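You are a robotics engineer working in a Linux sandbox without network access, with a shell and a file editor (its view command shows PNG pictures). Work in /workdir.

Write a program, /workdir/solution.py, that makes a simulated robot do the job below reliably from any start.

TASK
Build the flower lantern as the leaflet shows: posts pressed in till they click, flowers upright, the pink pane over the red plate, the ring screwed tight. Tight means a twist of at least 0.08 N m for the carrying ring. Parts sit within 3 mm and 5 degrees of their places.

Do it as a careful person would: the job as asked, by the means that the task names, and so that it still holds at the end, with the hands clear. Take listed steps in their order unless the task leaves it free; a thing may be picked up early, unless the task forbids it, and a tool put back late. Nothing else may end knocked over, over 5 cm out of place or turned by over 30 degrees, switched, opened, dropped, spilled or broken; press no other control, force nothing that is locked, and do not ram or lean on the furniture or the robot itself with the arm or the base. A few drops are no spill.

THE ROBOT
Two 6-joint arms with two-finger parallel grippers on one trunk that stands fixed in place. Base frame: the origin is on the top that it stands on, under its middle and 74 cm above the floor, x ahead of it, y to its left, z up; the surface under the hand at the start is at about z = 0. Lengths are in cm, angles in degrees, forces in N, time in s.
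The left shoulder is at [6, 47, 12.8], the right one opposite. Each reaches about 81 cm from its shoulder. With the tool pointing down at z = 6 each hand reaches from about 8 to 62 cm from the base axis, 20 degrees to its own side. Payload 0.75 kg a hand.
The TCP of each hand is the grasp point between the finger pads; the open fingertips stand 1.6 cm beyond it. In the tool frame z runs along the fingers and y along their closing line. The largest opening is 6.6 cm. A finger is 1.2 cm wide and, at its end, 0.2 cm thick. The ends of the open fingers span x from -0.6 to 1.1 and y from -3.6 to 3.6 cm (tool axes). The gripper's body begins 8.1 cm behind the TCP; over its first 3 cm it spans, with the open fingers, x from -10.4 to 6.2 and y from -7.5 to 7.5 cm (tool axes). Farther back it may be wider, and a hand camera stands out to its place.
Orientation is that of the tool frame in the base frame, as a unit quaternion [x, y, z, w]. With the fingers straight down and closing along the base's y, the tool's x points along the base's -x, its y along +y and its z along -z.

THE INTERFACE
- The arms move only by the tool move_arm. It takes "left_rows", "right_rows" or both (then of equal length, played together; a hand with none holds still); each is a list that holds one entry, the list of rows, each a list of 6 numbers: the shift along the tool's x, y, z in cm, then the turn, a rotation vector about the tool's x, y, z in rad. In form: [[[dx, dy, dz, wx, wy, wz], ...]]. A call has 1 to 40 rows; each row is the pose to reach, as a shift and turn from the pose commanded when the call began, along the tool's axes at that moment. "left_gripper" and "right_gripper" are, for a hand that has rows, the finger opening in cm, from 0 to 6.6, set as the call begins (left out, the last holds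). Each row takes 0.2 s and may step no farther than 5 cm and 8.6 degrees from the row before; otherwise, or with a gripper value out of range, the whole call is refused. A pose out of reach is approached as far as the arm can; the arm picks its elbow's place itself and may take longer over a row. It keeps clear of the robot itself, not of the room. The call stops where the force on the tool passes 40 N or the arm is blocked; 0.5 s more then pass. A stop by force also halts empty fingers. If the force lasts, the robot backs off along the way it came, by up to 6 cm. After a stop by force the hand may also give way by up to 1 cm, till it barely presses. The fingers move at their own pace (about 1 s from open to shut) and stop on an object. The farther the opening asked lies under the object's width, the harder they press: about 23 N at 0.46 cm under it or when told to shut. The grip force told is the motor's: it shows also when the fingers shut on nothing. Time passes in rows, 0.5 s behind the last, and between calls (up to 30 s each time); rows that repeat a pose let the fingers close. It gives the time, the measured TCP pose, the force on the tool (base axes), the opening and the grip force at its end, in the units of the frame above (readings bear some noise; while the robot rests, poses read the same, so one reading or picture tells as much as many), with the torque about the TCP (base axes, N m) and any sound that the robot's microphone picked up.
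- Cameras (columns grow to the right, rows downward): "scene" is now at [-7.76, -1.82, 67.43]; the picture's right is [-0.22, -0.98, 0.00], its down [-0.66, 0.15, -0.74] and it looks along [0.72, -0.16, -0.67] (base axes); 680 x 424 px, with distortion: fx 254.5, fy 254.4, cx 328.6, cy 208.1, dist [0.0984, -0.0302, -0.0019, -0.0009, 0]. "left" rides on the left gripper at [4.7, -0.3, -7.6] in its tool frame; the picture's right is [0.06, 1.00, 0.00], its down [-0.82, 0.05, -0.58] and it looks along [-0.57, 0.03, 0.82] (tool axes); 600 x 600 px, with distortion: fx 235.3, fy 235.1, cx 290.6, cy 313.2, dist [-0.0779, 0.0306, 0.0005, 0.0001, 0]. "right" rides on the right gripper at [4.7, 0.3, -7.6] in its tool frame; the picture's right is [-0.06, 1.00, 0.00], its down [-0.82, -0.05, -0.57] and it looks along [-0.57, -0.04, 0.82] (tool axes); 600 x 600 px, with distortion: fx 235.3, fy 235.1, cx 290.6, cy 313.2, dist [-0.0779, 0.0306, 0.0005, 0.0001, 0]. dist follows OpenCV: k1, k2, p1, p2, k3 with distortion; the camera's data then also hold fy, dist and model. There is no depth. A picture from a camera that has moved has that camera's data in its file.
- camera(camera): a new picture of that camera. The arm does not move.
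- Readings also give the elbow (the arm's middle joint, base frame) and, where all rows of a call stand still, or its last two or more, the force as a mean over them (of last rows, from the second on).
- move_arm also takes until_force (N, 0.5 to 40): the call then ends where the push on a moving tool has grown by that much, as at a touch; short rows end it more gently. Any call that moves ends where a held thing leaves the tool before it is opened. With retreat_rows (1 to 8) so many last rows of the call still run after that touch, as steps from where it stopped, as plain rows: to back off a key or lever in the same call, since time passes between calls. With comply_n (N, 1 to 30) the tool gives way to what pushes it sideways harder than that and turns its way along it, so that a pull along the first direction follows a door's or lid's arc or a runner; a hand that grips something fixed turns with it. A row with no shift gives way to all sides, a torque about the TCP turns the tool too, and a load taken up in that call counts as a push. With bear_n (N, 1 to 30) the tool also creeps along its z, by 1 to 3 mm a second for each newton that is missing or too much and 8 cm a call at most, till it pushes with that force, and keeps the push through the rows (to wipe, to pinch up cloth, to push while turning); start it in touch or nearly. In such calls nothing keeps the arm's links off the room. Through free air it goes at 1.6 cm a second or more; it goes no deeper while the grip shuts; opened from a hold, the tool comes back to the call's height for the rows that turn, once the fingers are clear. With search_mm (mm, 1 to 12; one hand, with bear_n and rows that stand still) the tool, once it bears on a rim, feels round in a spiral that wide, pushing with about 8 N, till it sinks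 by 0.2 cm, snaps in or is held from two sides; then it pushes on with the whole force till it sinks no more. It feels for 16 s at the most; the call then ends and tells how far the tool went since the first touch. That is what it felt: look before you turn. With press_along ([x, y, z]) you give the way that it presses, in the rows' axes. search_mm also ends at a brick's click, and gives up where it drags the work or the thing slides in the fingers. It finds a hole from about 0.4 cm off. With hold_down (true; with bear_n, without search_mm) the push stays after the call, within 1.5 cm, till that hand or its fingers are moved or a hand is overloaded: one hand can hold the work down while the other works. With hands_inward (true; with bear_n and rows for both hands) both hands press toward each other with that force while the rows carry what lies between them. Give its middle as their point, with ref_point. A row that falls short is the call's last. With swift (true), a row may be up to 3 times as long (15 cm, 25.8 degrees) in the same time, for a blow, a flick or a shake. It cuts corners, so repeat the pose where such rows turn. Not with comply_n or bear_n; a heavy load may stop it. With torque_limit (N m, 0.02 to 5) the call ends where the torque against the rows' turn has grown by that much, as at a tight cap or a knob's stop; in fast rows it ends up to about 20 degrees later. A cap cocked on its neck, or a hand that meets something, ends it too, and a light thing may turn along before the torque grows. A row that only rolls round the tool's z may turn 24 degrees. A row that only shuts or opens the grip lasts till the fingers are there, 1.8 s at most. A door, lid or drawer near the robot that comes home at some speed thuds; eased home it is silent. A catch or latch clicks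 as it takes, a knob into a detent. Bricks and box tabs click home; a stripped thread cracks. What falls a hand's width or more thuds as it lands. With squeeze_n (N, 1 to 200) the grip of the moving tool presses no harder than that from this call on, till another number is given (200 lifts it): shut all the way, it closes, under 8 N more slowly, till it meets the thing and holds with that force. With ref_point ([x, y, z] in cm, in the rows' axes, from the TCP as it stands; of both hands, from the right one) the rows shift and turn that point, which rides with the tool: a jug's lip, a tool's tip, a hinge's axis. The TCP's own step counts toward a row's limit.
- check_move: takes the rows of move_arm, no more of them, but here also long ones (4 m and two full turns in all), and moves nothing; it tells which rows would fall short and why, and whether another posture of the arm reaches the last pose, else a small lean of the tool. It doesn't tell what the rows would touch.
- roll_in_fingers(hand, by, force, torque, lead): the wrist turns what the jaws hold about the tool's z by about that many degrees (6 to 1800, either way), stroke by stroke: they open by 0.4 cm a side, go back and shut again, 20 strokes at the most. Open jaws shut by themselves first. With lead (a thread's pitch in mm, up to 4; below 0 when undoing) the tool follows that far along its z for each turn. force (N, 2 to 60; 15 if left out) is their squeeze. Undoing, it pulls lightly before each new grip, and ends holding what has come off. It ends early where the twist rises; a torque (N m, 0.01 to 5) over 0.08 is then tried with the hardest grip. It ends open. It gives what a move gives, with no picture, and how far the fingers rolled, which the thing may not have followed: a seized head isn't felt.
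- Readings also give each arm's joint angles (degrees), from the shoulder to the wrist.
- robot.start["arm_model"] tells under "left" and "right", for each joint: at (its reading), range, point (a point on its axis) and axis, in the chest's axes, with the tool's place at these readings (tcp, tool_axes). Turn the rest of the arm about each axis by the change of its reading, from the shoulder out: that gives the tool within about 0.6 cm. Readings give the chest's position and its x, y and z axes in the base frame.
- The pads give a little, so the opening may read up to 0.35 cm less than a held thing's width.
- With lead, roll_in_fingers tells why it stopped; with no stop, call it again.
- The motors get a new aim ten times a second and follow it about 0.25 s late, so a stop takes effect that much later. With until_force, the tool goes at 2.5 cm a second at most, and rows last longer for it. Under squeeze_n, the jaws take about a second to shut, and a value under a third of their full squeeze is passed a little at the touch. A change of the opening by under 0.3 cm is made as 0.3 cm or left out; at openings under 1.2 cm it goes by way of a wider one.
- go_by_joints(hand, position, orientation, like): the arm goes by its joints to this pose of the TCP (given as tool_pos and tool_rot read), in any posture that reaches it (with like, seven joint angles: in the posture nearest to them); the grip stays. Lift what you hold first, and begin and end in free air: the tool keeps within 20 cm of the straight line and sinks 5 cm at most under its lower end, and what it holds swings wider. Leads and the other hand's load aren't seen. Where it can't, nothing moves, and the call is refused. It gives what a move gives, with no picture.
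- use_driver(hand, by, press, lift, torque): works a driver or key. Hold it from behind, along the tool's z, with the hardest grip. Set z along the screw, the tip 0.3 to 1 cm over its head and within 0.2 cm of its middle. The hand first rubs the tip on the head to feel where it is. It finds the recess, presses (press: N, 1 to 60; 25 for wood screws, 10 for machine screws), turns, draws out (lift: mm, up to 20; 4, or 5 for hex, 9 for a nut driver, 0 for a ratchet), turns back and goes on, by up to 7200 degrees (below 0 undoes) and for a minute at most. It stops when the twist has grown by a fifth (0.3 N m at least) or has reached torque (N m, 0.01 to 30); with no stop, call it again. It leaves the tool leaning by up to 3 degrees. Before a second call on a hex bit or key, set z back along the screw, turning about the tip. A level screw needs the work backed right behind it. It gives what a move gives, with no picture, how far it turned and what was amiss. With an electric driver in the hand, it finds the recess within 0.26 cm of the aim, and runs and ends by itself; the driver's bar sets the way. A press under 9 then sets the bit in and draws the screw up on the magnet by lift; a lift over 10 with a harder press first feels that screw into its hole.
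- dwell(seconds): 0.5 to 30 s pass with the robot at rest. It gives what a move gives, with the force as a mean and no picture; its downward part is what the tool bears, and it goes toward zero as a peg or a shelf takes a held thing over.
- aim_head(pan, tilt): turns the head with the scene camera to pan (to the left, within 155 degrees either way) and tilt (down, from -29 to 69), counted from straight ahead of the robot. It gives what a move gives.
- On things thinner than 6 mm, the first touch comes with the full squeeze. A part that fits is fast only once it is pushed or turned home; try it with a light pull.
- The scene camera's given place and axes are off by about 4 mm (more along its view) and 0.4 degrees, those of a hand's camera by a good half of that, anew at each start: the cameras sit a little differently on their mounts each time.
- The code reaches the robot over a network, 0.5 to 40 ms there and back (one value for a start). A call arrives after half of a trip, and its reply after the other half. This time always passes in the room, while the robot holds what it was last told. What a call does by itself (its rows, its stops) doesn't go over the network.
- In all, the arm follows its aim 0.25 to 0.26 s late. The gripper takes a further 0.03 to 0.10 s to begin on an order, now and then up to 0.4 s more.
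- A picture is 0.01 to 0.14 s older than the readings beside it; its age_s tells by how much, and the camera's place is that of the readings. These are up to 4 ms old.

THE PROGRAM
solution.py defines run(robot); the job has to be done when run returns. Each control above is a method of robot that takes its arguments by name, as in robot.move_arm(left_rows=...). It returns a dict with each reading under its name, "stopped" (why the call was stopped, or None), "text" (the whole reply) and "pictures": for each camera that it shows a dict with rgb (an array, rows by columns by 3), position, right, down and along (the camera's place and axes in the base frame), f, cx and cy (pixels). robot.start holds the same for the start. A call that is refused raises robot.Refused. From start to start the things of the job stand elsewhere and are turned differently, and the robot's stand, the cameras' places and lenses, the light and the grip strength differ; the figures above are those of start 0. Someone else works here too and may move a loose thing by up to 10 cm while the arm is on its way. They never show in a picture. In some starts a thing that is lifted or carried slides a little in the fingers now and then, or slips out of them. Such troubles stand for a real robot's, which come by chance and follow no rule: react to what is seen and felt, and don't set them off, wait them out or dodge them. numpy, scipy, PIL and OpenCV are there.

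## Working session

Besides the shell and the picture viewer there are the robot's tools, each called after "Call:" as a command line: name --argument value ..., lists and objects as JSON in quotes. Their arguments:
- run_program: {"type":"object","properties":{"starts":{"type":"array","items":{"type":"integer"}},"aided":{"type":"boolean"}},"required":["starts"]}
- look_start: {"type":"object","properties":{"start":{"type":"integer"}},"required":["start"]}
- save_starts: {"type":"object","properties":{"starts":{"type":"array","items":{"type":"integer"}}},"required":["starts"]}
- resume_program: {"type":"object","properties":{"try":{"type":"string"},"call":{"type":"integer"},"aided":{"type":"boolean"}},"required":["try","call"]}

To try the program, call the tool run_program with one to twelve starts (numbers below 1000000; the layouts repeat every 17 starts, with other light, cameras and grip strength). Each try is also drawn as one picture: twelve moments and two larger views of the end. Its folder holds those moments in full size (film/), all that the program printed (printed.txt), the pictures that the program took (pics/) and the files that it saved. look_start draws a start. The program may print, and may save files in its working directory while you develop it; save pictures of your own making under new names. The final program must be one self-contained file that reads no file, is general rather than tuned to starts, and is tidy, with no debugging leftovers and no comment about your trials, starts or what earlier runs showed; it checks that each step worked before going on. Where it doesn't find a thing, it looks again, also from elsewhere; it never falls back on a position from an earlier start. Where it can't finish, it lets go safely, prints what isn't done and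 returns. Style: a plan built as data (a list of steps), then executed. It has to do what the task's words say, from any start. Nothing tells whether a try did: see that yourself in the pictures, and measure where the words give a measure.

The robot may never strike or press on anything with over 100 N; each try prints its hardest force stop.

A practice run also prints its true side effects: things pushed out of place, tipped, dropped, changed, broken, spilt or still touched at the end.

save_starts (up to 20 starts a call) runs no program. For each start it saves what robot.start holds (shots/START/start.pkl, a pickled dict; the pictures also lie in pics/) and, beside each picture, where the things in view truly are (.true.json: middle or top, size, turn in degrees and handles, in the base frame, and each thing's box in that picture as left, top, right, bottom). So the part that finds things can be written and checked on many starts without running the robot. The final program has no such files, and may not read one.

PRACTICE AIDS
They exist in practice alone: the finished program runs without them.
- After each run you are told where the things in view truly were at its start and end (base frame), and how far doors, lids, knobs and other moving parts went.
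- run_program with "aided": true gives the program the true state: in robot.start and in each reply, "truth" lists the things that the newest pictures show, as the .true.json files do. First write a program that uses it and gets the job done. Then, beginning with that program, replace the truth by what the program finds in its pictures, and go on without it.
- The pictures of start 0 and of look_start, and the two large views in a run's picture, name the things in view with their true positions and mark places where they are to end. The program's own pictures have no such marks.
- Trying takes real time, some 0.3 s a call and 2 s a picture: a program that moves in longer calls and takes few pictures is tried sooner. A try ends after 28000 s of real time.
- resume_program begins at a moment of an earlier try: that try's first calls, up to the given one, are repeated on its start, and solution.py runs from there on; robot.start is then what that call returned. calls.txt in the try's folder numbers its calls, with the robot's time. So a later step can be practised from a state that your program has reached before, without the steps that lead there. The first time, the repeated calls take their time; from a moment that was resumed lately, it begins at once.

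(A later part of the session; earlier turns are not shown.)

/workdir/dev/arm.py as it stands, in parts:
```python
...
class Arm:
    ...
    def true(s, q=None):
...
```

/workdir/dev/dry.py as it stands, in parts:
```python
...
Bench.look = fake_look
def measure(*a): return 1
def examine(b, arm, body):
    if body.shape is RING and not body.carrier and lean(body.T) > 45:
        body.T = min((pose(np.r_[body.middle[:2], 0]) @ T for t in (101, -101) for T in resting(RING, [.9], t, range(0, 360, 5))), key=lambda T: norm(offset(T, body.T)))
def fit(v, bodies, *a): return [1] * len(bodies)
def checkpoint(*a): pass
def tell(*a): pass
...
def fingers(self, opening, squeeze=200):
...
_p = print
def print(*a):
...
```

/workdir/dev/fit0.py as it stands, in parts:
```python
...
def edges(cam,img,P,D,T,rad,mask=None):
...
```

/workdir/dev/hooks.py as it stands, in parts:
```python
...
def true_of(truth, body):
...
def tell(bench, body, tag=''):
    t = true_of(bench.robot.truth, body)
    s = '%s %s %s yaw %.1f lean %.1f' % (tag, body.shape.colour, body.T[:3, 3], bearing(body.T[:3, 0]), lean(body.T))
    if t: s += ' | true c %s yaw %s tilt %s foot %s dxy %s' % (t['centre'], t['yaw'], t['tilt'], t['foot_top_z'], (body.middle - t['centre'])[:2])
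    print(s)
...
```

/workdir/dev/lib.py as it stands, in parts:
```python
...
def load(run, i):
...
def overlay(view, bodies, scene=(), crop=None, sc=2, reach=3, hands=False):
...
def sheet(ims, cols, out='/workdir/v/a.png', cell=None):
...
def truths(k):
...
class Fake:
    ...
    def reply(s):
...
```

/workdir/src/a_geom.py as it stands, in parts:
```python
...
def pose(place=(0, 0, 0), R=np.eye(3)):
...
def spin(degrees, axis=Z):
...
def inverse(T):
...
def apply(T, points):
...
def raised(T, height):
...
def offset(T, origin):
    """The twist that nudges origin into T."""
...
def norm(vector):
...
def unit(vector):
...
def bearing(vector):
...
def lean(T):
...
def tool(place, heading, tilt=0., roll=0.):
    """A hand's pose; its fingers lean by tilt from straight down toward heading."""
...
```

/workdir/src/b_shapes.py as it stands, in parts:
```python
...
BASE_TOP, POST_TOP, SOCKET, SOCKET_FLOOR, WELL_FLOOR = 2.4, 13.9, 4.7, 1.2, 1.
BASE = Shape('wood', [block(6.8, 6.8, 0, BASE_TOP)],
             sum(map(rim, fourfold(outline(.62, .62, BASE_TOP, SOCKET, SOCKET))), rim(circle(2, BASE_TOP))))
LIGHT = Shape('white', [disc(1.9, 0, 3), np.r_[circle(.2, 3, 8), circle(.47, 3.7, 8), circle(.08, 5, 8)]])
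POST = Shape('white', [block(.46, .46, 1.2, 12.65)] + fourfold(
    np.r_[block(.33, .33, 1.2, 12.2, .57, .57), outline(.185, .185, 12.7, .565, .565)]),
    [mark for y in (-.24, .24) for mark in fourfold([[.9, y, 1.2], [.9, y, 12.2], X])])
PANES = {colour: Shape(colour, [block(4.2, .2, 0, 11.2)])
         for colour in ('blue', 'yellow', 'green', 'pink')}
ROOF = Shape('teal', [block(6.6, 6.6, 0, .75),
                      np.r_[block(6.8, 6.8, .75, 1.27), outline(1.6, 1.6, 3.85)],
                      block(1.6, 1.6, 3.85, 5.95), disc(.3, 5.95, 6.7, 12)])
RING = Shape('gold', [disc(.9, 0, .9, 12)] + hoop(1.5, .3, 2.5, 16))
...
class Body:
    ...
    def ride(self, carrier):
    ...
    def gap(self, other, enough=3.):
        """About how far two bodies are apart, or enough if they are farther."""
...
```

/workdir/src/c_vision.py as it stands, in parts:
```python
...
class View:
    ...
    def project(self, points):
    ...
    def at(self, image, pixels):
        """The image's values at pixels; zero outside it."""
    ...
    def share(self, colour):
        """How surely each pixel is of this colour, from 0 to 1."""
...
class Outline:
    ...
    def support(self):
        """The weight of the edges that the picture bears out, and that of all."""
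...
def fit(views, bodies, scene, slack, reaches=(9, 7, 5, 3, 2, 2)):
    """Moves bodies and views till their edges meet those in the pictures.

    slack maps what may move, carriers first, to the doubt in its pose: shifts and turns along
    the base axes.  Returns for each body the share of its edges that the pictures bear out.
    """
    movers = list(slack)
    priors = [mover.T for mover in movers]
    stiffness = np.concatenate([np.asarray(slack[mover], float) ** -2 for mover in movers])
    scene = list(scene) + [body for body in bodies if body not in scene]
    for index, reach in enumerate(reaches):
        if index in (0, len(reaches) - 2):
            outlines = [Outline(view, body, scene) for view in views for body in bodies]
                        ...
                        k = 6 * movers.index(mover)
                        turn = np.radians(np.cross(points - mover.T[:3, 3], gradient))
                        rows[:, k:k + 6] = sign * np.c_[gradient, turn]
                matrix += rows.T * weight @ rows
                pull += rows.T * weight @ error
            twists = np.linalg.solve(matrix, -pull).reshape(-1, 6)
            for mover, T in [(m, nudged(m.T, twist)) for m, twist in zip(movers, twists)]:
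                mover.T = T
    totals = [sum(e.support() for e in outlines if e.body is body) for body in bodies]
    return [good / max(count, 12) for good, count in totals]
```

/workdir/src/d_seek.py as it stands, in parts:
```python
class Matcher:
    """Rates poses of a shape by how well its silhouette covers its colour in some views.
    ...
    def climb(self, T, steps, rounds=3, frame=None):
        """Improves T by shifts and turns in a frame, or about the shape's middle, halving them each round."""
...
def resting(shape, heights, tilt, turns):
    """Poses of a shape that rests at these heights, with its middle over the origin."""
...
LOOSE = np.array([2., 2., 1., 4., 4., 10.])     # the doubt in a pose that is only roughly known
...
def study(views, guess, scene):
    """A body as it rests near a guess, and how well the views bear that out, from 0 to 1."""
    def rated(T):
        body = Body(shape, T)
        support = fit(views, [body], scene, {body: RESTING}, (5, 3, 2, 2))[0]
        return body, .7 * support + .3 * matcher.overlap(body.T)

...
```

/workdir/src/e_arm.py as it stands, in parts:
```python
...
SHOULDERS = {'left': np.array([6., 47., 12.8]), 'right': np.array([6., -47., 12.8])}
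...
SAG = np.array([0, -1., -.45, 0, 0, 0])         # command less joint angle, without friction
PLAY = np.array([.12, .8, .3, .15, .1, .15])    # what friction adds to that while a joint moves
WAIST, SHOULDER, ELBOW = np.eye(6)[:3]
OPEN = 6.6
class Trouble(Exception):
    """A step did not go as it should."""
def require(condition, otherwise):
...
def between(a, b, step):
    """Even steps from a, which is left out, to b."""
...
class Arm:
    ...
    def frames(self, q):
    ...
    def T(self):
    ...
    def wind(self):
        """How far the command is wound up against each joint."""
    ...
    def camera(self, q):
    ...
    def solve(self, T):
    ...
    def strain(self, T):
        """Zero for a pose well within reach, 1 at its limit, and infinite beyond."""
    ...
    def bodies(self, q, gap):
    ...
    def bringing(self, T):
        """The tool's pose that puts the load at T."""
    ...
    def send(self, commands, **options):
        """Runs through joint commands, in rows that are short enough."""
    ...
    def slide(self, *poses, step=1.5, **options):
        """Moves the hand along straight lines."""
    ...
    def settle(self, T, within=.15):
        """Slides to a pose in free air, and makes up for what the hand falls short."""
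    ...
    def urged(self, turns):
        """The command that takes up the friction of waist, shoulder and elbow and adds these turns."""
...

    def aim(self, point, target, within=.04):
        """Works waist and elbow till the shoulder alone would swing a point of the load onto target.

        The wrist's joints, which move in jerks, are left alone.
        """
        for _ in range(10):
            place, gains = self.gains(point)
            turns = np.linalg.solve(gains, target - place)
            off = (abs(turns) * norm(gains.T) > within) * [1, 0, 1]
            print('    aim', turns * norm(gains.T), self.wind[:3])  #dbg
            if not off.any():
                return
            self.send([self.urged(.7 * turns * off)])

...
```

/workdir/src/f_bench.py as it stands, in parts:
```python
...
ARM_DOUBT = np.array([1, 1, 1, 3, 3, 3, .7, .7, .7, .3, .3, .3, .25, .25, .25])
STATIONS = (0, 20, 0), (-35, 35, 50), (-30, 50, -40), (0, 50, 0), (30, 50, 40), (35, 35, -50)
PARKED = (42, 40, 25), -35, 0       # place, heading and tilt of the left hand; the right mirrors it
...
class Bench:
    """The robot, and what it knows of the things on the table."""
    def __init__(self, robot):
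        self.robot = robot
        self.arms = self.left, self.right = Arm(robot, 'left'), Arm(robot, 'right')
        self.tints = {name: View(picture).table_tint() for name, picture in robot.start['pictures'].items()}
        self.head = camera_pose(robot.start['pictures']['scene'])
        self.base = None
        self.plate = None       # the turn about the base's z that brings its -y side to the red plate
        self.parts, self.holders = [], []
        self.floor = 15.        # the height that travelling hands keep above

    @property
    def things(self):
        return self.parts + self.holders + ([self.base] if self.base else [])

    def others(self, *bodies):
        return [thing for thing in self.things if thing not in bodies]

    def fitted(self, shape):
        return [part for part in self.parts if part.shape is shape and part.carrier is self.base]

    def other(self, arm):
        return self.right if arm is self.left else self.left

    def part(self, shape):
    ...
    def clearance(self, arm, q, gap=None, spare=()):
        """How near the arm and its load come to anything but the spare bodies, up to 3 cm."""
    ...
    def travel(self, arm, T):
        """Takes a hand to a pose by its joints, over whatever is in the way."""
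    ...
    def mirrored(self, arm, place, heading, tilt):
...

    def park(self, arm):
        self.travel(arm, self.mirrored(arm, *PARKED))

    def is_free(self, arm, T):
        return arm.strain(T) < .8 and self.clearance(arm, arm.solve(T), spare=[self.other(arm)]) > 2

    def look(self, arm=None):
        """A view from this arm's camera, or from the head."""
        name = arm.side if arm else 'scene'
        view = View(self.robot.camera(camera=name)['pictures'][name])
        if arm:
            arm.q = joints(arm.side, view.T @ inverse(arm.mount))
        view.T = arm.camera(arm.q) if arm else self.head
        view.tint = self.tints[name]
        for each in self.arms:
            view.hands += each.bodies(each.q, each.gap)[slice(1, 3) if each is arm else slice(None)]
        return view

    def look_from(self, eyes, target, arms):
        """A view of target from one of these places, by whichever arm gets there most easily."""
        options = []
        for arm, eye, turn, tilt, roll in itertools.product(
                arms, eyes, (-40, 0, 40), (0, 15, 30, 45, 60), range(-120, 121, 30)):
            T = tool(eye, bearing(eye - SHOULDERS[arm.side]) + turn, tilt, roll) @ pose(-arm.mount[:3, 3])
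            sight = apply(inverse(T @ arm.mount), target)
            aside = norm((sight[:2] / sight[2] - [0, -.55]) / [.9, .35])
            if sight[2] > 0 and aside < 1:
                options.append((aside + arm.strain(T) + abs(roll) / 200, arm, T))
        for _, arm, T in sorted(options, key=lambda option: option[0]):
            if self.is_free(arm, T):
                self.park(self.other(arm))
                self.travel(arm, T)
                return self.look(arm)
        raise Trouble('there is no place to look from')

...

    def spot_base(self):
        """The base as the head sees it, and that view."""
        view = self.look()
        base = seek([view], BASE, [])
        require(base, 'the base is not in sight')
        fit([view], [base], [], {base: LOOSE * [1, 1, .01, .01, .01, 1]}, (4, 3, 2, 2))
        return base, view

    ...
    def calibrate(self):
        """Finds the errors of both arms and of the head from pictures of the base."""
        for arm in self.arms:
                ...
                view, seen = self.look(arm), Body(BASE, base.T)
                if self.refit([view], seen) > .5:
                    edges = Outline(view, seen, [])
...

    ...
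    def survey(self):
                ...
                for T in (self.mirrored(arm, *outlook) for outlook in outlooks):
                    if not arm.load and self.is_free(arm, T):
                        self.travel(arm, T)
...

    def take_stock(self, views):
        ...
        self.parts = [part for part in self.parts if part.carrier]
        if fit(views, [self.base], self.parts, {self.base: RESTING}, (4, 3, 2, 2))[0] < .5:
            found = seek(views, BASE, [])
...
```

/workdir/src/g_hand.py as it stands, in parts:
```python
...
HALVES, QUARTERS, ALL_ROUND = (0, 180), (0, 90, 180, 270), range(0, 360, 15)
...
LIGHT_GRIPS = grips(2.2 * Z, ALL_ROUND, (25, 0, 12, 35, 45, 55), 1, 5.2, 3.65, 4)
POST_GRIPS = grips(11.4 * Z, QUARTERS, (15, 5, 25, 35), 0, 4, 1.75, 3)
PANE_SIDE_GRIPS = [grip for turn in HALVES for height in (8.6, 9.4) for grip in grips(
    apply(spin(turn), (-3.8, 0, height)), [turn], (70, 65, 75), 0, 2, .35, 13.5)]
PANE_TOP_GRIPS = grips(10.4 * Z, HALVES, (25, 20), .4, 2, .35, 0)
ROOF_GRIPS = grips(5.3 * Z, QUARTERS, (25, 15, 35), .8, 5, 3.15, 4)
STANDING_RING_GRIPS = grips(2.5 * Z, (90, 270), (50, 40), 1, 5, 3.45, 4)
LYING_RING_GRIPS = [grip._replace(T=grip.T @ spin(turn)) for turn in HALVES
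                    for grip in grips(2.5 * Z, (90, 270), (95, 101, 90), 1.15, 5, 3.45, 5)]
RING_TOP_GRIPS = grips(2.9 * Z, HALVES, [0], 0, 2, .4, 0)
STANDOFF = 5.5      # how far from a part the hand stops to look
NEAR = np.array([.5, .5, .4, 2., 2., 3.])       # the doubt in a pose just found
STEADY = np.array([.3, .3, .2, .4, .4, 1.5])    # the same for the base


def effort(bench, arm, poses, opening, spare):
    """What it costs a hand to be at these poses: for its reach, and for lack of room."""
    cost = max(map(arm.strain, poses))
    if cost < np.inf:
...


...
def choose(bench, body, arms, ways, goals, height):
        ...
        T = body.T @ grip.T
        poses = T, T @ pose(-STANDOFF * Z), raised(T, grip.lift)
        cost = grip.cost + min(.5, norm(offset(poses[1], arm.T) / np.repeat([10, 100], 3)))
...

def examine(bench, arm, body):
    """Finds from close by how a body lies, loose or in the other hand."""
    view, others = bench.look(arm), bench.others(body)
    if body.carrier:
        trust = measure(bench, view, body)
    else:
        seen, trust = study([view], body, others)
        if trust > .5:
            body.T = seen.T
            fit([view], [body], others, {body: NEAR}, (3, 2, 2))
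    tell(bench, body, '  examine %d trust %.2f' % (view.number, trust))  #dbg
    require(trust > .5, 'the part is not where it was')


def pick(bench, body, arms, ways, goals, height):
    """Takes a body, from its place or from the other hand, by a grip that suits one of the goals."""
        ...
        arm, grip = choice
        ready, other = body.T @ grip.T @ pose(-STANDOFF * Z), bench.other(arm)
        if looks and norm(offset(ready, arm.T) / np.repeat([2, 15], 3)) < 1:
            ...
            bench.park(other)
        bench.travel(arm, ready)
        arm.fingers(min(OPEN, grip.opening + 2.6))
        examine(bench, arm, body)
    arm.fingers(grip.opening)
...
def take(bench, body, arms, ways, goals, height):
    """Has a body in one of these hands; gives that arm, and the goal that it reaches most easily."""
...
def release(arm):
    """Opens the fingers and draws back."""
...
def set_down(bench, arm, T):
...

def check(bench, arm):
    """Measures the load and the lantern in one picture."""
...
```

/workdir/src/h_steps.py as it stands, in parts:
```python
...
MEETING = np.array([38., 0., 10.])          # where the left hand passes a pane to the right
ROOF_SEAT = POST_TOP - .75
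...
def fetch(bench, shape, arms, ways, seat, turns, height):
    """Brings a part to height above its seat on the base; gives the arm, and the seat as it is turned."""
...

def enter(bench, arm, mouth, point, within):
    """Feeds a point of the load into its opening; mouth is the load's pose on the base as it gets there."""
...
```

```bash
cd /workdir && (git init -q . 2>/dev/null; printf 'runs\nshots\npics\nv\nstart0\n__pycache__\n' > .gitignore; git add -A >/dev/null 2>&1; git -c user.name=a -c user.email=a@b commit -qm "before witness" ) ; python - <<'EOF'
import re
def sub(f, a, b, n=1):
    s = open(f).read(); assert s.count(a) >= 1, (f, a); open(f, 'w').write(s.replace(a, b) if n == 0 else s.replace(a, b, n))
sub('src/c_vision.py', "Returns for each body the share of its edges that the pictures bear out.", "Returns the share of the bodies' edges that the pictures bear out.")
sub('src/c_vision.py', """    totals = [sum(e.support() for e in outlines if e.body is body) for body in bodies]
    return [good / max(count, 12) for good, count in totals]
""", """    good, count = sum(edges.support() for edges in outlines)
    return good / max(count, 12)
""")
sub('src/d_seek.py', "(5, 3, 2, 2))[0]", "(5, 3, 2, 2))")
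# arm
sub('src/e_arm.py', """WAIST, SHOULDER, ELBOW""", """GIVE = np.array([0, .125, .143])                # degrees per N, for each cm that a degree lowers the hand
WAIST, SHOULDER, ELBOW""")
s = open('src/e_arm.py').read()
s = s[:s.index("    def aim(self")] + '''    def aim(self, point, target, within):
        """Works waist and elbow till the shoulder alone would swing a point of the load onto target.

        The wrist's joints, which move in jerks, are left alone.
        """
        last = np.zeros(3)
        for _ in range(6):
            place, gains = self.gains(point)
            turns = np.linalg.solve(gains, target - place)
            print('    aim', turns * norm(gains.T), self.wind[:3])  #dbg
            turns *= (abs(turns) * norm(gains.T) > within) * [.7, 0, .7]
            if not turns.any():
                return
            onward = turns * last > 0
            self.send([self.urged(turns * ~onward) + np.r_[turns * onward, 0, 0, 0]])
            last = np.where(turns, turns, last)

    def dip(self, point, height):
        """Swings a point of the load down toward a height by the shoulder; gives the height it reaches."""
        place, gains = self.gains(point)
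        self.send(between(self.command, self.urged([0, (height - place[2]) / gains[2, 1], 0]), .25))
        return self.gains(point)[0][2]

    def press(self, force):
        """Pushes down harder and harder, up to a force or till something clicks, without straying."""
        start, steps = self.q, int(np.ceil(force / 4))
        drops = [self.T[2, 3] - self.frames(start + axis)[2][2, 3] for axis in (WAIST, SHOULDER, ELBOW)]
        turns = force / steps * GIVE * drops
        self.send([self.urged(turns)])
        for _ in range(steps - 1):
            print('    press', self.q - start, self.reply[self.side + '_contact_force'], self.wind)  #dbg
            if self.clicked:
                break
            self.send([self.command + .7 * (start - self.q) + np.r_[turns, 0, 0, 0]])

    def relax(self):
        self.send([self.q + SAG])
'''
open('src/e_arm.py', 'w').write(s)
EOF
python - <<'EOF'
exec(open('/workdir/dev/lib.py').read())
for k in range(17):
    tr=truths(k); print(k, [(t['name'].split()[0], t['tilt'], t['yaw']) for t in tr if 'flower pane' in t['name']], set(t['name'] for t in tr) if k==0 else '')
EOF
```

```text
0 [('blue', 2, 86.0), ('yellow', 2, 86.0), ('green', 2, 86.0), ('pink', 2, 86.0)] {'post rack board', 'yellow flower pane', 'pane rack board', 'pink flower pane', 'blue flower pane', 'grooved corner post', 'lantern base', 'carrying ring', 'green flower pane', 'flower lantern leaflet', 'lantern roof'}
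1 [('blue', 2, 95.0), ('yellow', 2, 95.0), ('green', 2, 95.0), ('pink', 2, 95.0)] 
2 [('blue', 2, 88.0), ('yellow', 2, 88.0), ('green', 2, 88.0), ('pink', 2, 88.0)] 
3 [('blue', 2, 94.0), ('yellow', 2, 94.0), ('green', 2, 94.0), ('pink', 2, 94.0)] 
4 [('blue', 2, 91.0), ('yellow', 2, 91.0), ('green', 2, 91.0), ('pink', 2, 91.0)] 
5 [('blue', 2, 92.0), ('yellow', 2, 92.0), ('green', 2, 92.0), ('pink', 2, 92.0)] 
6 [('blue', 2, 102.0), ('yellow', 2, 102.0), ('green', 2, 102.0), ('pink', 2, 102.0)] 
7 [('blue', 2, 90.0), ('yellow', 2, 90.0), ('green', 2, 90.0), ('pink', 2, 90.0)] 
8 [('blue', 2, 97.0), ('yellow', 2, 97.0), ('green', 2, 97.0), ('pink', 2, 97.0)] 
9 [('blue', 2, 90.0), ('yellow', 2, 90.0), ('green', 2, 90.0), ('pink', 2, 90.0)] 
10 [('blue', 2, 97.0), ('yellow', 2, 97.0), ('green', 2, 97.0), ('pink', 2, 97.0)] 
11 [('blue', 2, 94.0), ('yellow', 2, 94.0), ('green', 2, 94.0), ('pink', 2, 94.0)] 
12 [('blue', 2, 94.0), ('yellow', 2, 94.0), ('green', 2, 94.0), ('pink', 2, 94.0)] 
13 [('blue', 2, 88.0), ('yellow', 2, 88.0), ('green', 2, 88.0), ('pink', 2, 88.0)] 
14 [('blue', 2, 90.0), ('yellow', 2, 90.0), ('green', 2, 90.0), ('pink', 2, 90.0)] 
15 [('blue', 2, 93.0), ('yellow', 2, 93.0), ('green', 2, 93.0), ('pink', 2, 93.0)] 
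16 [('blue', 2, 89.0), ('yellow', 2, 89.0), ('green', 2, 89.0), ('pink', 2, 89.0)] bash: git: command not found
```

```bash
cd /workdir && mkdir -p bak && cp -r src bak/01 && cat > dev/t.py <<'EOF'
exec(open('/workdir/dev/lib.py').read())
ims=[]
for k in range(17):
    im=cv2.imread(f'/workdir/shots/{k}/pics/000_scene.png')
    th=json.load(open(f'/workdir/shots/{k}/pics/000_scene.true.json'))['things']
    key=[x for x in th[0] if 'box' in x or 'pic' in x][0]
    b=np.array([t[key] for t in th if 'flower pane' in t['name']])
    lo=b[:,:2].min(0).astype(int)-6; hi=b[:,2:].max(0).astype(int)+6
    ims.append(cv2.resize(im[max(lo[1],0):hi[1],max(lo[0],0):hi[0]],None,fx=3.5,fy=3.5,interpolation=cv2.INTER_CUBIC))
sheet(ims,6)
EOF
python dev/t.py; ls shots | tr '\n' ' '
```

```text
0 1 10 11 12 13 14 15 16 2 3 4 5 6 7 8 9 
```

View /workdir/v/a.png

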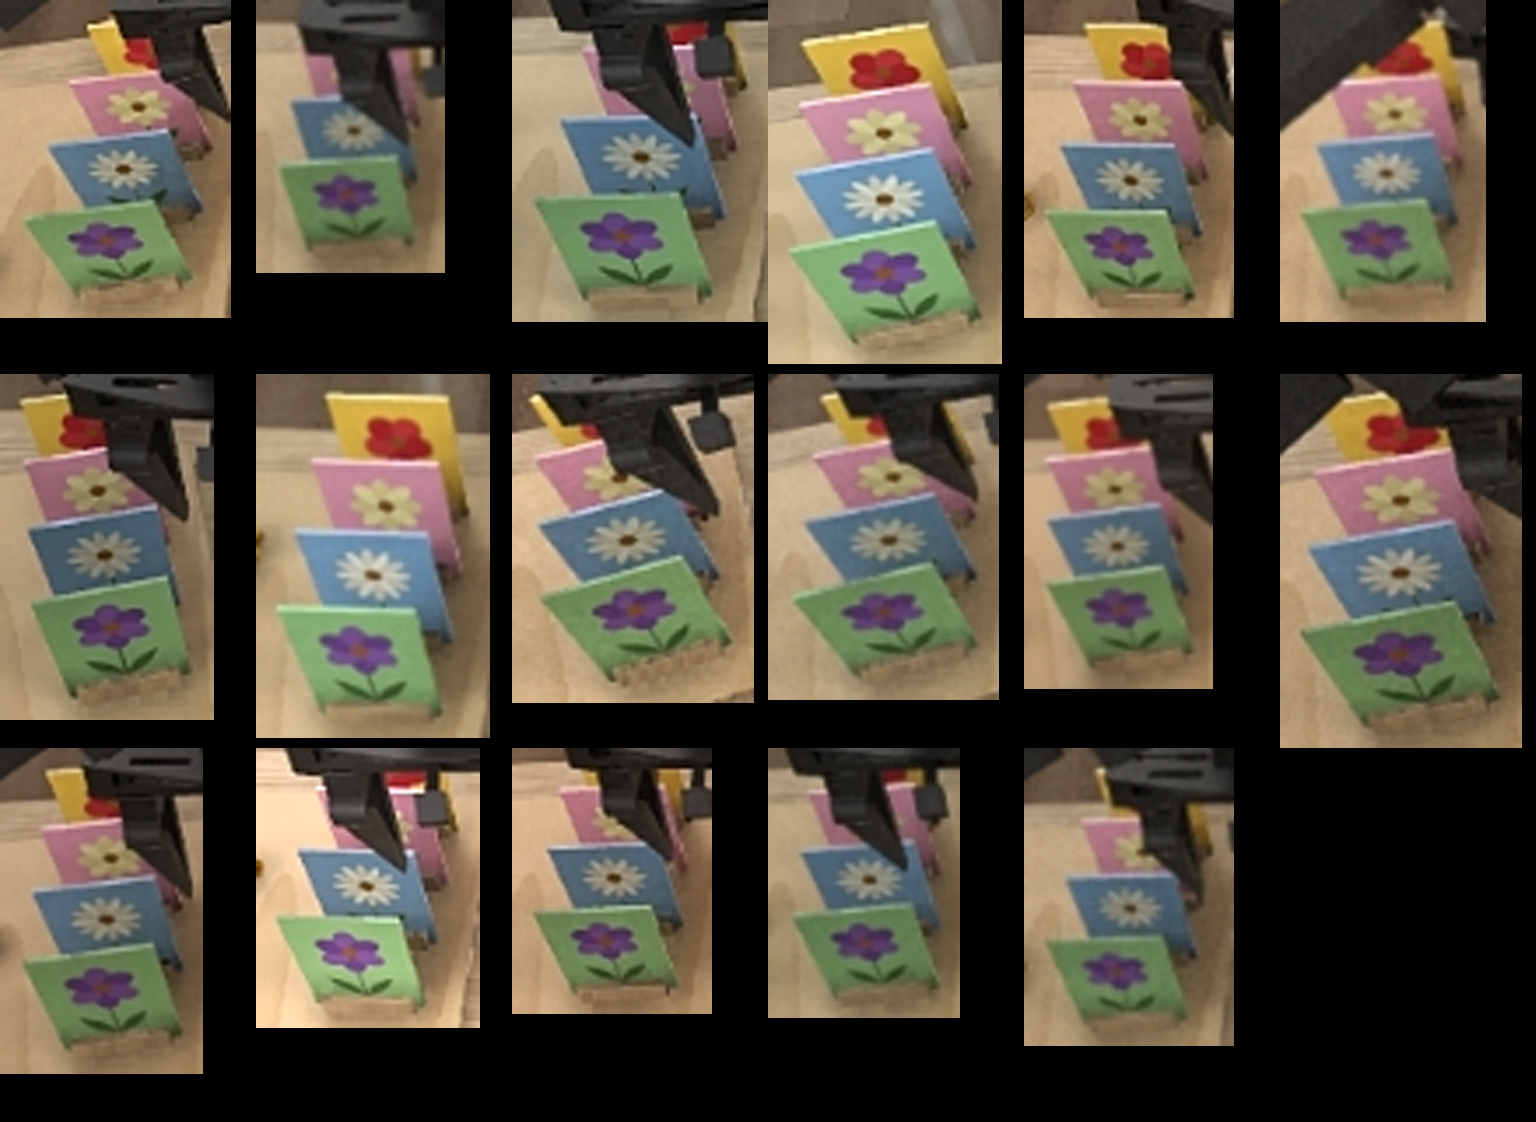

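```bash
cd /workdir && cat > dev/ed.py <<'EOF'
def sub(f, a, b):
    f = '/workdir/src/' + f; s = open(f).read(); assert s.count(a) == 1, (f, a, s.count(a)); open(f, 'w').write(s.replace(a, b))
def span(f, a, b, new):
    "replace from a up to (not including) b"
    f = '/workdir/src/' + f; s = open(f).read(); assert s.count(a) == 1, (f, a, s.count(a)); i = s.index(a); j = s.index(b, i + 1) if b else len(s); open(f, 'w').write(s[:i] + new + s[j:])
EOF
python - <<'EOF'
exec(open('/workdir/dev/ed.py').read())
F='f_bench.py'
sub(F, """        self.parts, self.holders = [], []
""", """        self.parts, self.holders = [], []
        self.witness = None     # the arm whose camera watches the other at work on the lantern
""")
sub(F, """    def others(self, *bodies):""", """    @property
    def framework(self):
        \"\"\"The base and those of its parts that have no play on it.\"\"\"
        return [self.base] + self.fitted(POST) + self.fitted(ROOF)

    def others(self, *bodies):""")
span(F, "    def park(self, arm):", "    def look(self", '''    def park(self, arm):
        self.witness = None
        self.travel(arm, self.mirrored(arm, *PARKED))

    def is_free(self, arm, T, spare=()):
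        return arm.strain(T) < .8 and self.clearance(arm, arm.solve(T), spare=spare) > 2.5

''')
span(F, "    def look_from(self", "    def spot_base(self", '''    def outlook(self, eyes, target, arms, spare=()):
        """An arm and a pose from which it sees target, with its camera at one of the first eyes."""
        options = []
        for arm, (rank, eye), turn, tilt, roll in itertools.product(
                arms, enumerate(eyes), (-60, -30, 0, 30, 60), (0, 15, 30, 45, 60), range(-120, 121, 30)):
            T = tool(eye, bearing(eye - SHOULDERS[arm.side]) + turn, tilt, roll) @ pose(-arm.mount[:3, 3])
            sight = apply(inverse(T @ arm.mount), target)
            aside = norm((sight[:2] / sight[2] - [0, -.6]) / [.8, .3])
            if sight[2] > 0 and aside < 1:
                options.append((aside + arm.strain(T) + abs(roll) / 200 + rank / 5, arm, T))
        for _, arm, T in sorted(options, key=lambda option: option[0]):
            if self.is_free(arm, T, spare):
                return arm, T
        raise Trouble('there is no place to look from')

    def call_witness(self, arm):
        """Has the other hand watch the lantern from where it sees most of what this hand cannot."""
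        middle = np.r_[arm.T[:2, 3], 15]
        eyes = [middle + apply(spin(turn), (out, 0, up))
                for turn in range(90, 151, 15) for out, up in ((24, 14), (24, 20))]
        eyes.sort(key=lambda eye: -abs(unit(eye - middle) @ arm.T[:3, 1]))
        self.witness, T = self.outlook(eyes, middle, [self.other(arm)])
        self.travel(self.witness, T)

    def refit(self, views, body, slack):
        """Corrects a body's pose from views, and tells how well they bear it out."""
        def rated(T, slack, reaches):
            body.T = T
            return fit(views, marks, others, {body: slack}, reaches), body.T

        def best():
            return max(results, key=lambda result: result[0])

        marks = self.framework if body is self.base else [body]
        others, start = self.others(body), body.T
        results = [rated(start, slack, (7, 5, 3, 2, 2))]
        if best()[0] < .85:
            matcher = Matcher(views, body.shape, others, body.middle)
            starts = [start]
            if body.carrier:
                starts.append(matcher.climb(start, np.array([.4, .2, .4, 0, 4, 0]), frame=body.carrier.T))
            steps = np.array([.3, .3, .3, 2, 2, 2] if body.carrier else [.8, .8, .4, 0, 0, 4])
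            results += [rated(matcher.climb(T, steps), slack, (5, 3, 2, 2)) for T in starts]
        if body.shape is POST:
            T = best()[1]
            results += [rated(T @ pose(shift * Z), slack / 3, (2, 2, 2)) for shift in (-.5, -.3, -.15, .15, .3, .5)]
        support, body.T = best() if best()[0] > .5 else (0., start)
        print('  refit', body.shape.colour, [v.number for v in views], np.array([r[0] for r in results]), offset(body.T, start))  #dbg
        return support

    def align(self, view):
        """Corrects a view's pose by where it shows the lantern; tells how well it does show it."""
        known = self.base.T
        support = self.refit([view], self.base, STEADY)
        view.T, self.base.T = known @ inverse(self.base.T) @ view.T, known
        return support

''')
sub(F, "if self.is_free(arm, T):\n                return self.travel", "if self.is_free(arm, T, self.arms):\n                return self.travel")
sub(F, "self.refit([view], seen) > .5", "self.refit([view], seen, LOOSE)")
sub(F, "if not arm.load and self.is_free(arm, T):", "if not arm.load and self.is_free(arm, T, self.arms):")
sub(F, "(4, 3, 2, 2))[0] < .5", "(4, 3, 2, 2)) < .5")
sub(F, "STATIONS =", """NEAR = np.array([.5, .5, .4, 2., 2., 3.])       # the doubt in a pose just found
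STEADY = np.array([.3, .3, .2, .4, .4, 1.5])    # the same for the base
STATIONS =""")
F='g_hand.py'
span(F, "NEAR = np", "\n\ndef effort", "")
sub(F, "def effort(", '''def outpost(T, grip):
    """Where a hand looks before it goes to T: behind it, and beside it for a part that is thin."""
    aside = -4 * np.sign(T[0, 1]) if grip.width < 1 else 0
    return T @ pose((0, aside, -STANDOFF))


def effort(''')
sub(F, "poses = T, T @ pose(-STANDOFF * Z), raised(T, grip.lift)", "poses = T, outpost(T, grip), raised(T, grip.lift)")
span(F, "def measure(", "def pick(", '''def examine(bench, arm, body):
    """Finds from close by how a body lies, loose or in the other hand."""
    view = bench.look(arm)
    trust = bench.refit([view], body, NEAR)
    if trust < .8 and not body.carrier:
        seen, merit = study([view], body, bench.others(body))
        if merit > max(trust, .6):
            body.T = seen.T
            trust = bench.refit([view], body, NEAR)
    tell(bench, body, '  examine %d trust %.2f' % (view.number, trust))  #dbg
    require(trust, 'the part is not where it was')


''')
sub(F, "ready, other = body.T @ grip.T @ pose(-STANDOFF * Z), bench.other(arm)", "ready, other = outpost(body.T @ grip.T, grip), bench.other(arm)")
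sub(F, """        bench.travel(arm, ready)
        arm.fingers(min(OPEN, grip.opening + 2.6))
""", """        bench.travel(arm, ready)
        arm.fingers(OPEN)
""")
span(F, "def check(", None, '''def check(bench, arm, part):
    """Measures a part and the lantern against each other, with the witness if there is one."""
    base, views = bench.base, [bench.look(arm)]
    slack = {base: STEADY, part: NEAR}
    seen = bench.refit(views, base, STEADY)
    if bench.witness:
        views.append(bench.look(bench.witness))
        slack[views[1]] = STEADY
        seen = bench.align(views[1])
    require(seen, 'the lantern is not where it was')
    require(bench.refit(views, part, NEAR), 'the part is not where it should be')
    if bench.witness:
        support = fit(views, bench.framework + [part], bench.things, slack, (5, 3, 2, 2))
        print('  joint %.2f' % support)  #dbg
    rel(bench, part)  #dbg
''')
F='h_steps.py'
span(F, "def enter(", None, '''def is_at(bench, part, seat, within):
    error = offset(part.T, bench.base.T @ seat)
    print('  is_at', error)  #dbg
    return norm(error[:3]) < within and norm(error[3:5]) < 10 * within


def enter(bench, arm, mouth, point, within):
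    """Feeds a point of the load into its opening; mouth is the load's pose on the base as it gets there."""
    target = apply(bench.base.T @ mouth, point)
    arm.aim(point, target, within)
    print('  aimed', arm.gains(point)[0] - target, offset(arm.load.T, bench.base.T @ mouth)[3:])  #dbg
    for push in (.5, .8):
        height = arm.dip(point, target[2] - push)
        print('  dip', arm.gains(point)[0] - target, arm.reply[arm.side + '_contact_force'], arm.wind)  #dbg
        if height < target[2] - .3:
            return True
    return False


def lodge(bench, arm, stages, point, within):
    """Looks, aims and tries till the load has gone through these poses on the base.

    At the first of them, a point of the load is at the mouth of its opening.
    """
    part, base = arm.load, bench.base
    check(bench, arm, part)
    for _ in range(6):
        arm.settle(arm.bringing(raised(base.T @ stages[0], .7)))
        check(bench, arm, part)
        if not is_at(bench, part, raised(stages[0], .7), .5):
            continue
        if enter(bench, arm, stages[0], point, within):
            arm.slide(*(arm.bringing(base.T @ stage) for stage in stages[1:]), step=.3, free=False)
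            print('  in', offset(part.T, base.T @ stages[-1]), arm.reply[arm.side + '_contact_force'], arm.wind)  #dbg
            check(bench, arm, part)
            if is_at(bench, part, stages[-1], .5):
                return
            arm.slide(raised(arm.T, (base.T @ stages[0])[2, 3] - part.T[2, 3] + 1), step=.5)
            check(bench, arm, part)
    raise Trouble('the part does not enter its place')


def leave(bench, arm, seat):
    """Lets go of the load, and makes sure by a picture that it sits in its place."""
    part = arm.load
    release(arm)
    part.T = bench.base.T @ seat
    check(bench, arm, part)
    require(is_at(bench, part, seat, .5), 'the part does not sit in its place')
    part.ride(bench.base)
    part.local = seat


def fit_light(bench):
    arm, seat = fetch(bench, LIGHT, bench.arms, LIGHT_GRIPS, pose(WELL_FLOOR * Z), ALL_ROUND, 4.5)
    lodge(bench, arm, [raised(seat, BASE_TOP - WELL_FLOOR), raised(seat, .25)], np.zeros(3), .1)
    leave(bench, arm, seat)


def fit_post(bench, x, y):
    """Sets a post into a socket and presses it in till it clicks, at need with shut fingers."""
    socket = pose((x * SOCKET, y * SOCKET, SOCKET_FLOOR))
    arm, seat = fetch(bench, POST, [bench.right], POST_GRIPS, socket, QUARTERS, 4)
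    arm.clicked = False
    lodge(bench, arm, [raised(seat, BASE_TOP - SOCKET_FLOOR), raised(seat, .1)], np.zeros(3), .08)
    arm.press(16)
    arm.relax()
    print('  clicked', arm.clicked)  #dbg
    leave(bench, arm, seat)
    for force in (24, 30):
        if not arm.clicked:
            top = apply(bench.base.T @ seat, 12.7 * Z)
            tip = tool(top, bearing(top - SHOULDERS[arm.side]), 8) @ pose(-1.6 * Z)
            arm.fingers(0)
            arm.slide(raised(tip, 1.5))
            arm.settle(raised(tip, .6))
            arm.slide(tip, free=False)
            arm.press(force)
            arm.relax()
            arm.slide(raised(tip, 4))
            print('  clicked', arm.clicked)  #dbg


def find_plate(bench):
    """Looks at the sides of the base in turn for the red plate."""
    for turn in (0, 270, 180, 90):
        side = bench.base.T @ spin(turn)
        eyes = [apply(side, (x, -7 - out, height)) for x in (0, -7, 7) for out, height in ((14, 24), (9, 26))]
        arm, T = bench.outlook(eyes, apply(side, (0, -7, 1.2)), bench.arms, bench.arms)
        bench.park(bench.other(arm))
        bench.travel(arm, T)
        view = bench.look(arm)
        require(bench.align(view), 'the lantern is not where it was')
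        samples = apply(side, [(x, -6.9, z) for x in (-1.2, -.6, 0, .6, 1.2) for z in (.8, 1.2, 1.6)])
        print('  plate', view.number, turn, view.at(view.share('red'), view.project(samples)).mean())  #dbg
        if view.at(view.share('red'), view.project(samples)).mean() > .4:
            bench.plate = turn
            return
    raise Trouble('the red plate is not in sight')


def offer(bench, part, ways, goals):
    """Has the left hand hold a part out to the right hand, unless that has it already."""
    if part.carrier is not bench.right:
        arm, goal = take(bench, part, [bench.left], ways, goals, 0)
        bench.park(bench.right)
        bench.travel(arm, arm.bringing(goal))


def fit_pane(bench, colour, turn):
    """Slides a pane down between two posts, at a turn from the red plate, one corner first."""
    pane, base = bench.part(PANES[colour]), bench.base
    offer(bench, pane, PANE_SIDE_GRIPS, [pose(MEETING) @ spin(90 + half) for half in HALVES])
    slot = spin(bench.plate + turn) @ pose((0, -SOCKET, BASE_TOP))
    arm, seat = fetch(bench, pane.shape, [bench.right], PANE_TOP_GRIPS, slot, HALVES, 14)
    bench.call_witness(arm)
    checkpoint(bench, 'above_' + colour)  #dbg
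    near = np.sign(apply(inverse(pane.T), arm.camera(arm.q)[:3, 3])[0])
    corner = near * 4.2 * X

    def cocked(angle, inward, depth):
        """The pane with its near corner lowest, inward of the groove's floor and depth below its mouth."""
        place = corner - near * (inward - .05) * X + (POST_TOP - BASE_TOP - depth) * Z
        return seat @ pose(place) @ spin(near * angle, Y) @ pose(-corner)

    stages = (4.5, .22, 0), (4.5, -.15, .5), (4, -.15, 1.1), (0, .05, 2.5)
    lodge(bench, arm, [cocked(*stage) for stage in stages], corner, .08)
    arm.slide(arm.bringing(raised(base.T @ seat, .2)), step=.8, free=False)
    print('  down', offset(pane.T, base.T @ seat), arm.reply['right_contact_force'], arm.wind)  #dbg
    leave(bench, arm, seat)


def fit_roof(bench):
    arm, seat = fetch(bench, ROOF, [bench.right], ROOF_GRIPS, pose(ROOF_SEAT * Z), QUARTERS, 4)
    bench.call_witness(arm)
    checkpoint(bench, 'above_roof')  #dbg
    lodge(bench, arm, [raised(seat, POST_TOP - ROOF_SEAT), seat], np.zeros(3), .1)
    leave(bench, arm, seat)


def fit_ring(bench):
    ring = bench.part(RING)
    if not ring.carrier and lean(ring.T) < 45:
        place = np.r_[ring.middle[:2], ring.bottom]
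        goals = [pose(place) @ T for tilt in (90, -90) for T in resting(RING, [0], tilt, ALL_ROUND)]
        arm, goal = take(bench, ring, [bench.left], STANDING_RING_GRIPS, goals, 4)
        set_down(bench, arm, goal)
        examine(bench, arm, ring)
    offer(bench, ring, LYING_RING_GRIPS, [raised(pose(MEETING), 6) @ spin(25, X) @ spin(half - 20) for half in HALVES])
    seat = pose((ROOF_SEAT + 5.95) * Z)
    arm, seat = fetch(bench, RING, [bench.right], RING_TOP_GRIPS, seat, ALL_ROUND, 3)
    bench.call_witness(arm)
    checkpoint(bench, 'above_ring')  #dbg
    check(bench, arm, ring)
''')
EOF
cat >> dev/hooks.py <<'EOF'
def rel(bench, part):
    t, tb = true_of(bench.robot.truth, part), true_of(bench.robot.truth, bench.base)
    d = part.middle - bench.base.middle
    print('  rel', part.shape.colour, d, 'lean %.1f' % lean(part.T), *(('err', d - np.subtract(t['centre'], tb['centre']), 'tilt', t['tilt'], 'foot', t['foot_top_z'], 'base', tb['centre'], tb['yaw']) if t and tb else ()))
EOF
python - <<'EOF'
s=open('/workdir/dev/dry.py').read()
s=s.replace("def measure(*a): return 1\n","Bench.refit = Bench.align = lambda *a: 1\ndef check(*a): pass\ndef rel(*a): pass\n_cw = Bench.call_witness\ndef cw(b, arm):\n    _cw(b, arm); w = b.witness; _p('  witness', w.camera(w.q)[:3, 3] - arm.T[:3, 3] * [1, 1, 0], 'tilt %.0f' % (180 - lean(w.T)), 'faceon %.2f' % abs(unit(w.camera(w.q)[:3, 3] - arm.load.middle) @ arm.T[:3, 1]), w.q, 'gap %.1f' % min(x.gap(y, 20) for x in w.bodies(w.q, 6.6) for y in arm.bodies(arm.q, 1)))\nBench.call_witness = cw\n")
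s=s.replace("def fit(v, bodies, *a): return [1] * len(bodies)","def fit(*a): return 1")
open('/workdir/dev/dry.py','w').write(s)
EOF
python dev/dry.py 3 0
```

```text
start 3
  choose right cost 0.61 tilt 20 heading 134
  choose right cost 0.11 tilt 20 heading 134
base calls 11 rows 60 cpu 1.1
  choose left cost 1.77 tilt 45 heading 1
  choose left cost 1.27 tilt 45 heading 1
light calls 15 rows 86 cpu 7.4
  choose right cost 0.83 tilt 25 heading 2
  choose right cost 0.33 tilt 25 heading 2
post1 calls 46 rows 115 cpu 1.8
  choose right cost 0.55 tilt 15 heading 92
  choose right cost 0.05 tilt 15 heading 92
post2 calls 45 rows 104 cpu 1.2
  choose right cost 0.62 tilt 15 heading 92
  choose right cost 0.12 tilt 15 heading 92
post3 calls 45 rows 106 cpu 1.5
  choose right cost 0.61 tilt 15 heading 92
  choose right cost 0.11 tilt 15 heading 92
post4 calls 45 rows 112 cpu 1.2
  TROUBLE the red plate is not in sight [<FrameSummary file /workdir/src/h_steps.py, line 136 in find_plate>]
plate calls 6 rows 99 cpu 3.5
  choose left cost 0.56 tilt 70 heading -86
  choose left cost 0.06 tilt 70 heading -86
  choose right cost 2.27 tilt 25 heading 90
  choose right cost 1.77 tilt 25 heading 90
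  witness [-0. 24. 29.] tilt 60 faceon 0.96 [-29.26  16.49  75.85 -59.29  73.02  52.7 ] gap 5.5
blue calls 26 rows 216 cpu 3.5
  choose left cost 0.56 tilt 70 heading -86
  choose left cost 0.06 tilt 70 heading -86
  choose right cost 1.22 tilt 25 heading 90
  choose right cost 0.72 tilt 25 heading 90
  witness [-20.78  12.    35.  ] tilt 45 faceon 0.76 [-84.95  19.99  54.12  40.37  85.17 -61.76] gap 5.3
yellow calls 26 rows 199 cpu 3.8
  choose left cost 0.71 tilt 70 heading -86
  choose left cost 0.21 tilt 70 heading -86
  choose right cost 1.99 tilt 25 heading 90
  choose right cost 1.49 tilt 25 heading 90
  witness [-20.76  11.92  29.28] tilt 60 faceon 0.83 [-71.43  10.49  84.01  47.23  39.94 -87.62] gap 6.2
green calls 26 rows 203 cpu 3.5
  choose left cost 0.56 tilt 70 heading -86
  choose left cost 0.06 tilt 70 heading -86
  choose right cost 1.44 tilt 25 heading 90
  choose right cost 0.94 tilt 25 heading 90
  witness [-0. 24. 29.] tilt 60 faceon 0.96 [-45.44  14.84  77.74 -45.55  41.83  85.44] gap 6.2
pink calls 26 rows 225 cpu 4.1
  choose right cost 0.62 tilt 25 heading 7
  choose right cost 0.12 tilt 25 heading 7
  witness [-0. 24. 29.] tilt 60 faceon 0.94 [-41.65   8.17  87.05 -47.97  40.22  88.66] gap 5.9
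roof calls 15 rows 106 cpu 2.4
  choose left cost 0.82 tilt 6 heading 16
  choose left cost 0.33 tilt 6 heading 15
  choose right cost 3.34 tilt 25 heading 162
  choose right cost 2.84 tilt 25 heading 162
  witness [-0. 24. 29.] tilt 60 faceon 0.69 [-41.39   8.63  86.43 -47.81  40.31  88.46] gap 4.3
ring calls 20 rows 203 cpu 5.6
start 0
  choose right cost 0.57 tilt 20 heading 79
  choose right cost 0.07 tilt 20 heading 79
base calls 11 rows 42 cpu 0.9
  choose left cost 1.22 tilt 45 heading -75
  choose left cost 0.72 tilt 45 heading -75
light calls 15 rows 78 cpu 4.1
  choose right cost 0.81 tilt 25 heading 86
  choose right cost 0.31 tilt 25 heading 86
post1 calls 46 rows 113 cpu 1.6
  choose right cost 0.54 tilt 15 heading 86
  choose right cost 0.04 tilt 15 heading 86
post2 calls 45 rows 106 cpu 1.1
  choose right cost 0.60 tilt 15 heading 86
  choose right cost 0.10 tilt 15 heading 86
post3 calls 45 rows 105 cpu 1.4
  choose right cost 0.60 tilt 15 heading 86
  choose right cost 0.10 tilt 15 heading 86
post4 calls 45 rows 112 cpu 1.2
  TROUBLE the red plate is not in sight [<FrameSummary file /workdir/src/h_steps.py, line 136 in find_plate>]
plate calls 6 rows 101 cpu 3.9
  choose left cost 0.70 tilt 65 heading -94
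  choose left cost 0.20 tilt 65 heading -94
  choose right cost 2.23 tilt 25 heading 90
  choose right cost 1.73 tilt 25 heading 90
  witness [-0. 24. 29.] tilt 60 faceon 0.96 [-29.32  16.3   76.05 -59.28  72.96  52.67] gap 5.5
blue calls 26 rows 211 cpu 3.5
  choose left cost 0.58 tilt 70 heading -94
  choose left cost 0.08 tilt 70 heading -94
  choose right cost 1.22 tilt 25 heading 90
  choose right cost 0.72 tilt 25 heading 90
  witness [-20.78  12.    35.  ] tilt 45 faceon 0.76 [-85.03  20.25  53.71  40.39  85.33 -61.72] gap 5.3
yellow calls 26 rows 198 cpu 3.3
  choose left cost 0.73 tilt 65 heading -94
  choose left cost 0.23 tilt 65 heading -94
  choose right cost 1.96 tilt 25 heading 90
  choose right cost 1.46 tilt 25 heading 90
  witness [-20.78  11.97  29.1 ] tilt 60 faceon 0.83 [-71.54  10.62  84.01  47.19  40.11 -87.58] gap 6.3
green calls 26 rows 201 cpu 3.8
  choose left cost 0.57 tilt 70 heading -94
  choose left cost 0.07 tilt 70 heading -94
  choose right cost 1.44 tilt 25 heading 90
  choose right cost 0.94 tilt 25 heading 90
  witness [ 0. 24. 29.] tilt 60 faceon 0.96 [-45.52  14.67  78.08 -45.64  41.65  85.55] gap 6.2
pink calls 27 rows 228 cpu 4.5
  choose right cost 0.59 tilt 25 heading -5
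  choose right cost 0.09 tilt 25 heading -5
  witness [ 0. 24. 29.] tilt 60 faceon 0.94 [-41.73   8.01  87.36 -48.05  40.06  88.76] gap 5.9
roof calls 15 rows 100 cpu 2.0
  choose left cost 1.47 tilt 50 heading -4
  choose left cost 0.97 tilt 50 heading -4
  choose left cost 0.82 tilt 6 heading 15
  choose left cost 0.32 tilt 6 heading 15
  choose right cost 3.34 tilt 25 heading 162
  choose right cost 2.84 tilt 25 heading 162
  witness [ 0. 24. 29.] tilt 60 faceon 0.95 [-41.47   8.47  86.75 -47.89  40.15  88.55] gap 5.5
ring calls 31 rows 267 cpu 8.1
```

```bash
cd /workdir && cat >> dev/lib.py <<'EOF'

class Shot(Bench):
    "a bench made from a saved shot"
    def __init__(s, v):
        th = v.s['things']; s.base = [t for t in th if t.shape is BASE][0]; s.holders = [t for t in th if t.shape.colour == 'table']; s.parts = [t for t in th if t is not s.base and t not in s.holders]
        s.v = v; v.number = 0; s.witness = None; s.robot = type('R', (), dict(truth=v.s['truth']))
    def look(s, arm=None): return s.v
EOF
cat > dev/t.py <<'EOF'
exec(open('/workdir/dev/lib.py').read())
ims=[]
v=load('021_start9',23); b=Shot(v); l=b.part(LIGHT); ims.append(overlay(v,[l],b.things,sc=3,crop=(200,100,440,340)))
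try: examine(b,None,l)
except Trouble as e: print(e)
ims.append(overlay(v,[l],b.things,sc=3,crop=(200,100,440,340)))
v=load('021_start7',24); b=Shot(v); l=b.part(LIGHT); ims.append(overlay(v,[l,b.base],b.things,sc=2,crop=(140,20,500,380)))
try: check(b,None,l)
except Trouble as e: print(e)
ims.append(overlay(v,[l,b.base],b.things,sc=2,crop=(140,20,500,380)))
sheet(ims,2)
EOF
python dev/t.py; tail -22 runs/021_start9/log.txt | cut -c1-200 | head -12
```

```text
  refit white [0] [0.88] [ 0.2  -0.36 -0.12 -1.01 -0.17  0.91]
  examine 0 trust 0.88 white [31.92  1.23  0.31] yaw -2.0 lean 0.9 | true c [31.5, 1.4, 2.5] yaw 178.0 tilt 0 foot [0.0, 5.0] dxy [ 0.38 -0.18]
  refit wood [0] [0.47 0.33] [0. 0. 0. 0. 0. 0.]
the lantern is not where it was
  examine 23 trust 0.54 white [28.24 -0.84  0.99] yaw -8.4 lean 3.1 | true c [31.5, 1.4, 2.5] yaw 178.0 tilt 0 foot [0.0, 5.0] dxy [-3.37 -2.32]
Traceback (most recent call last):
  File "solution.py", line 1441, in go
    f(b, *args); checkpoint(b, name)
    ~^^^^^^^^^^
  File "solution.py", line 1268, in fit_light
    arm, seat = fetch(bench, LIGHT, bench.arms, LIGHT_GRIPS, pose(WELL_FLOOR * Z), ALL_ROUND, 4.5)
                ~~~~~^^^^^^^^^^^^^^^^^^^^^^^^^^^^^^^^^^^^^^^^^^^^^^^^^^^^^^^^^^^^^^^^^^^^^^^^^^^^^
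  File "solution.py", line 1219, in fetch
    arm, goal = take(bench, bench.part(shape), arms, ways, [base.T @ seat @ spin(turn) for turn in turns], height)
                ~~~~^^^^^^^^^^^^^^^^^^^^^^^^^^^^^^^^^^^^^^^^^^^^^^^^^^^^^^^^^^^^^^^^^^^^^^^^^^^^^^^^^^^^^^^^^^^^^^
  File "solution.py", line 1159, in take
```

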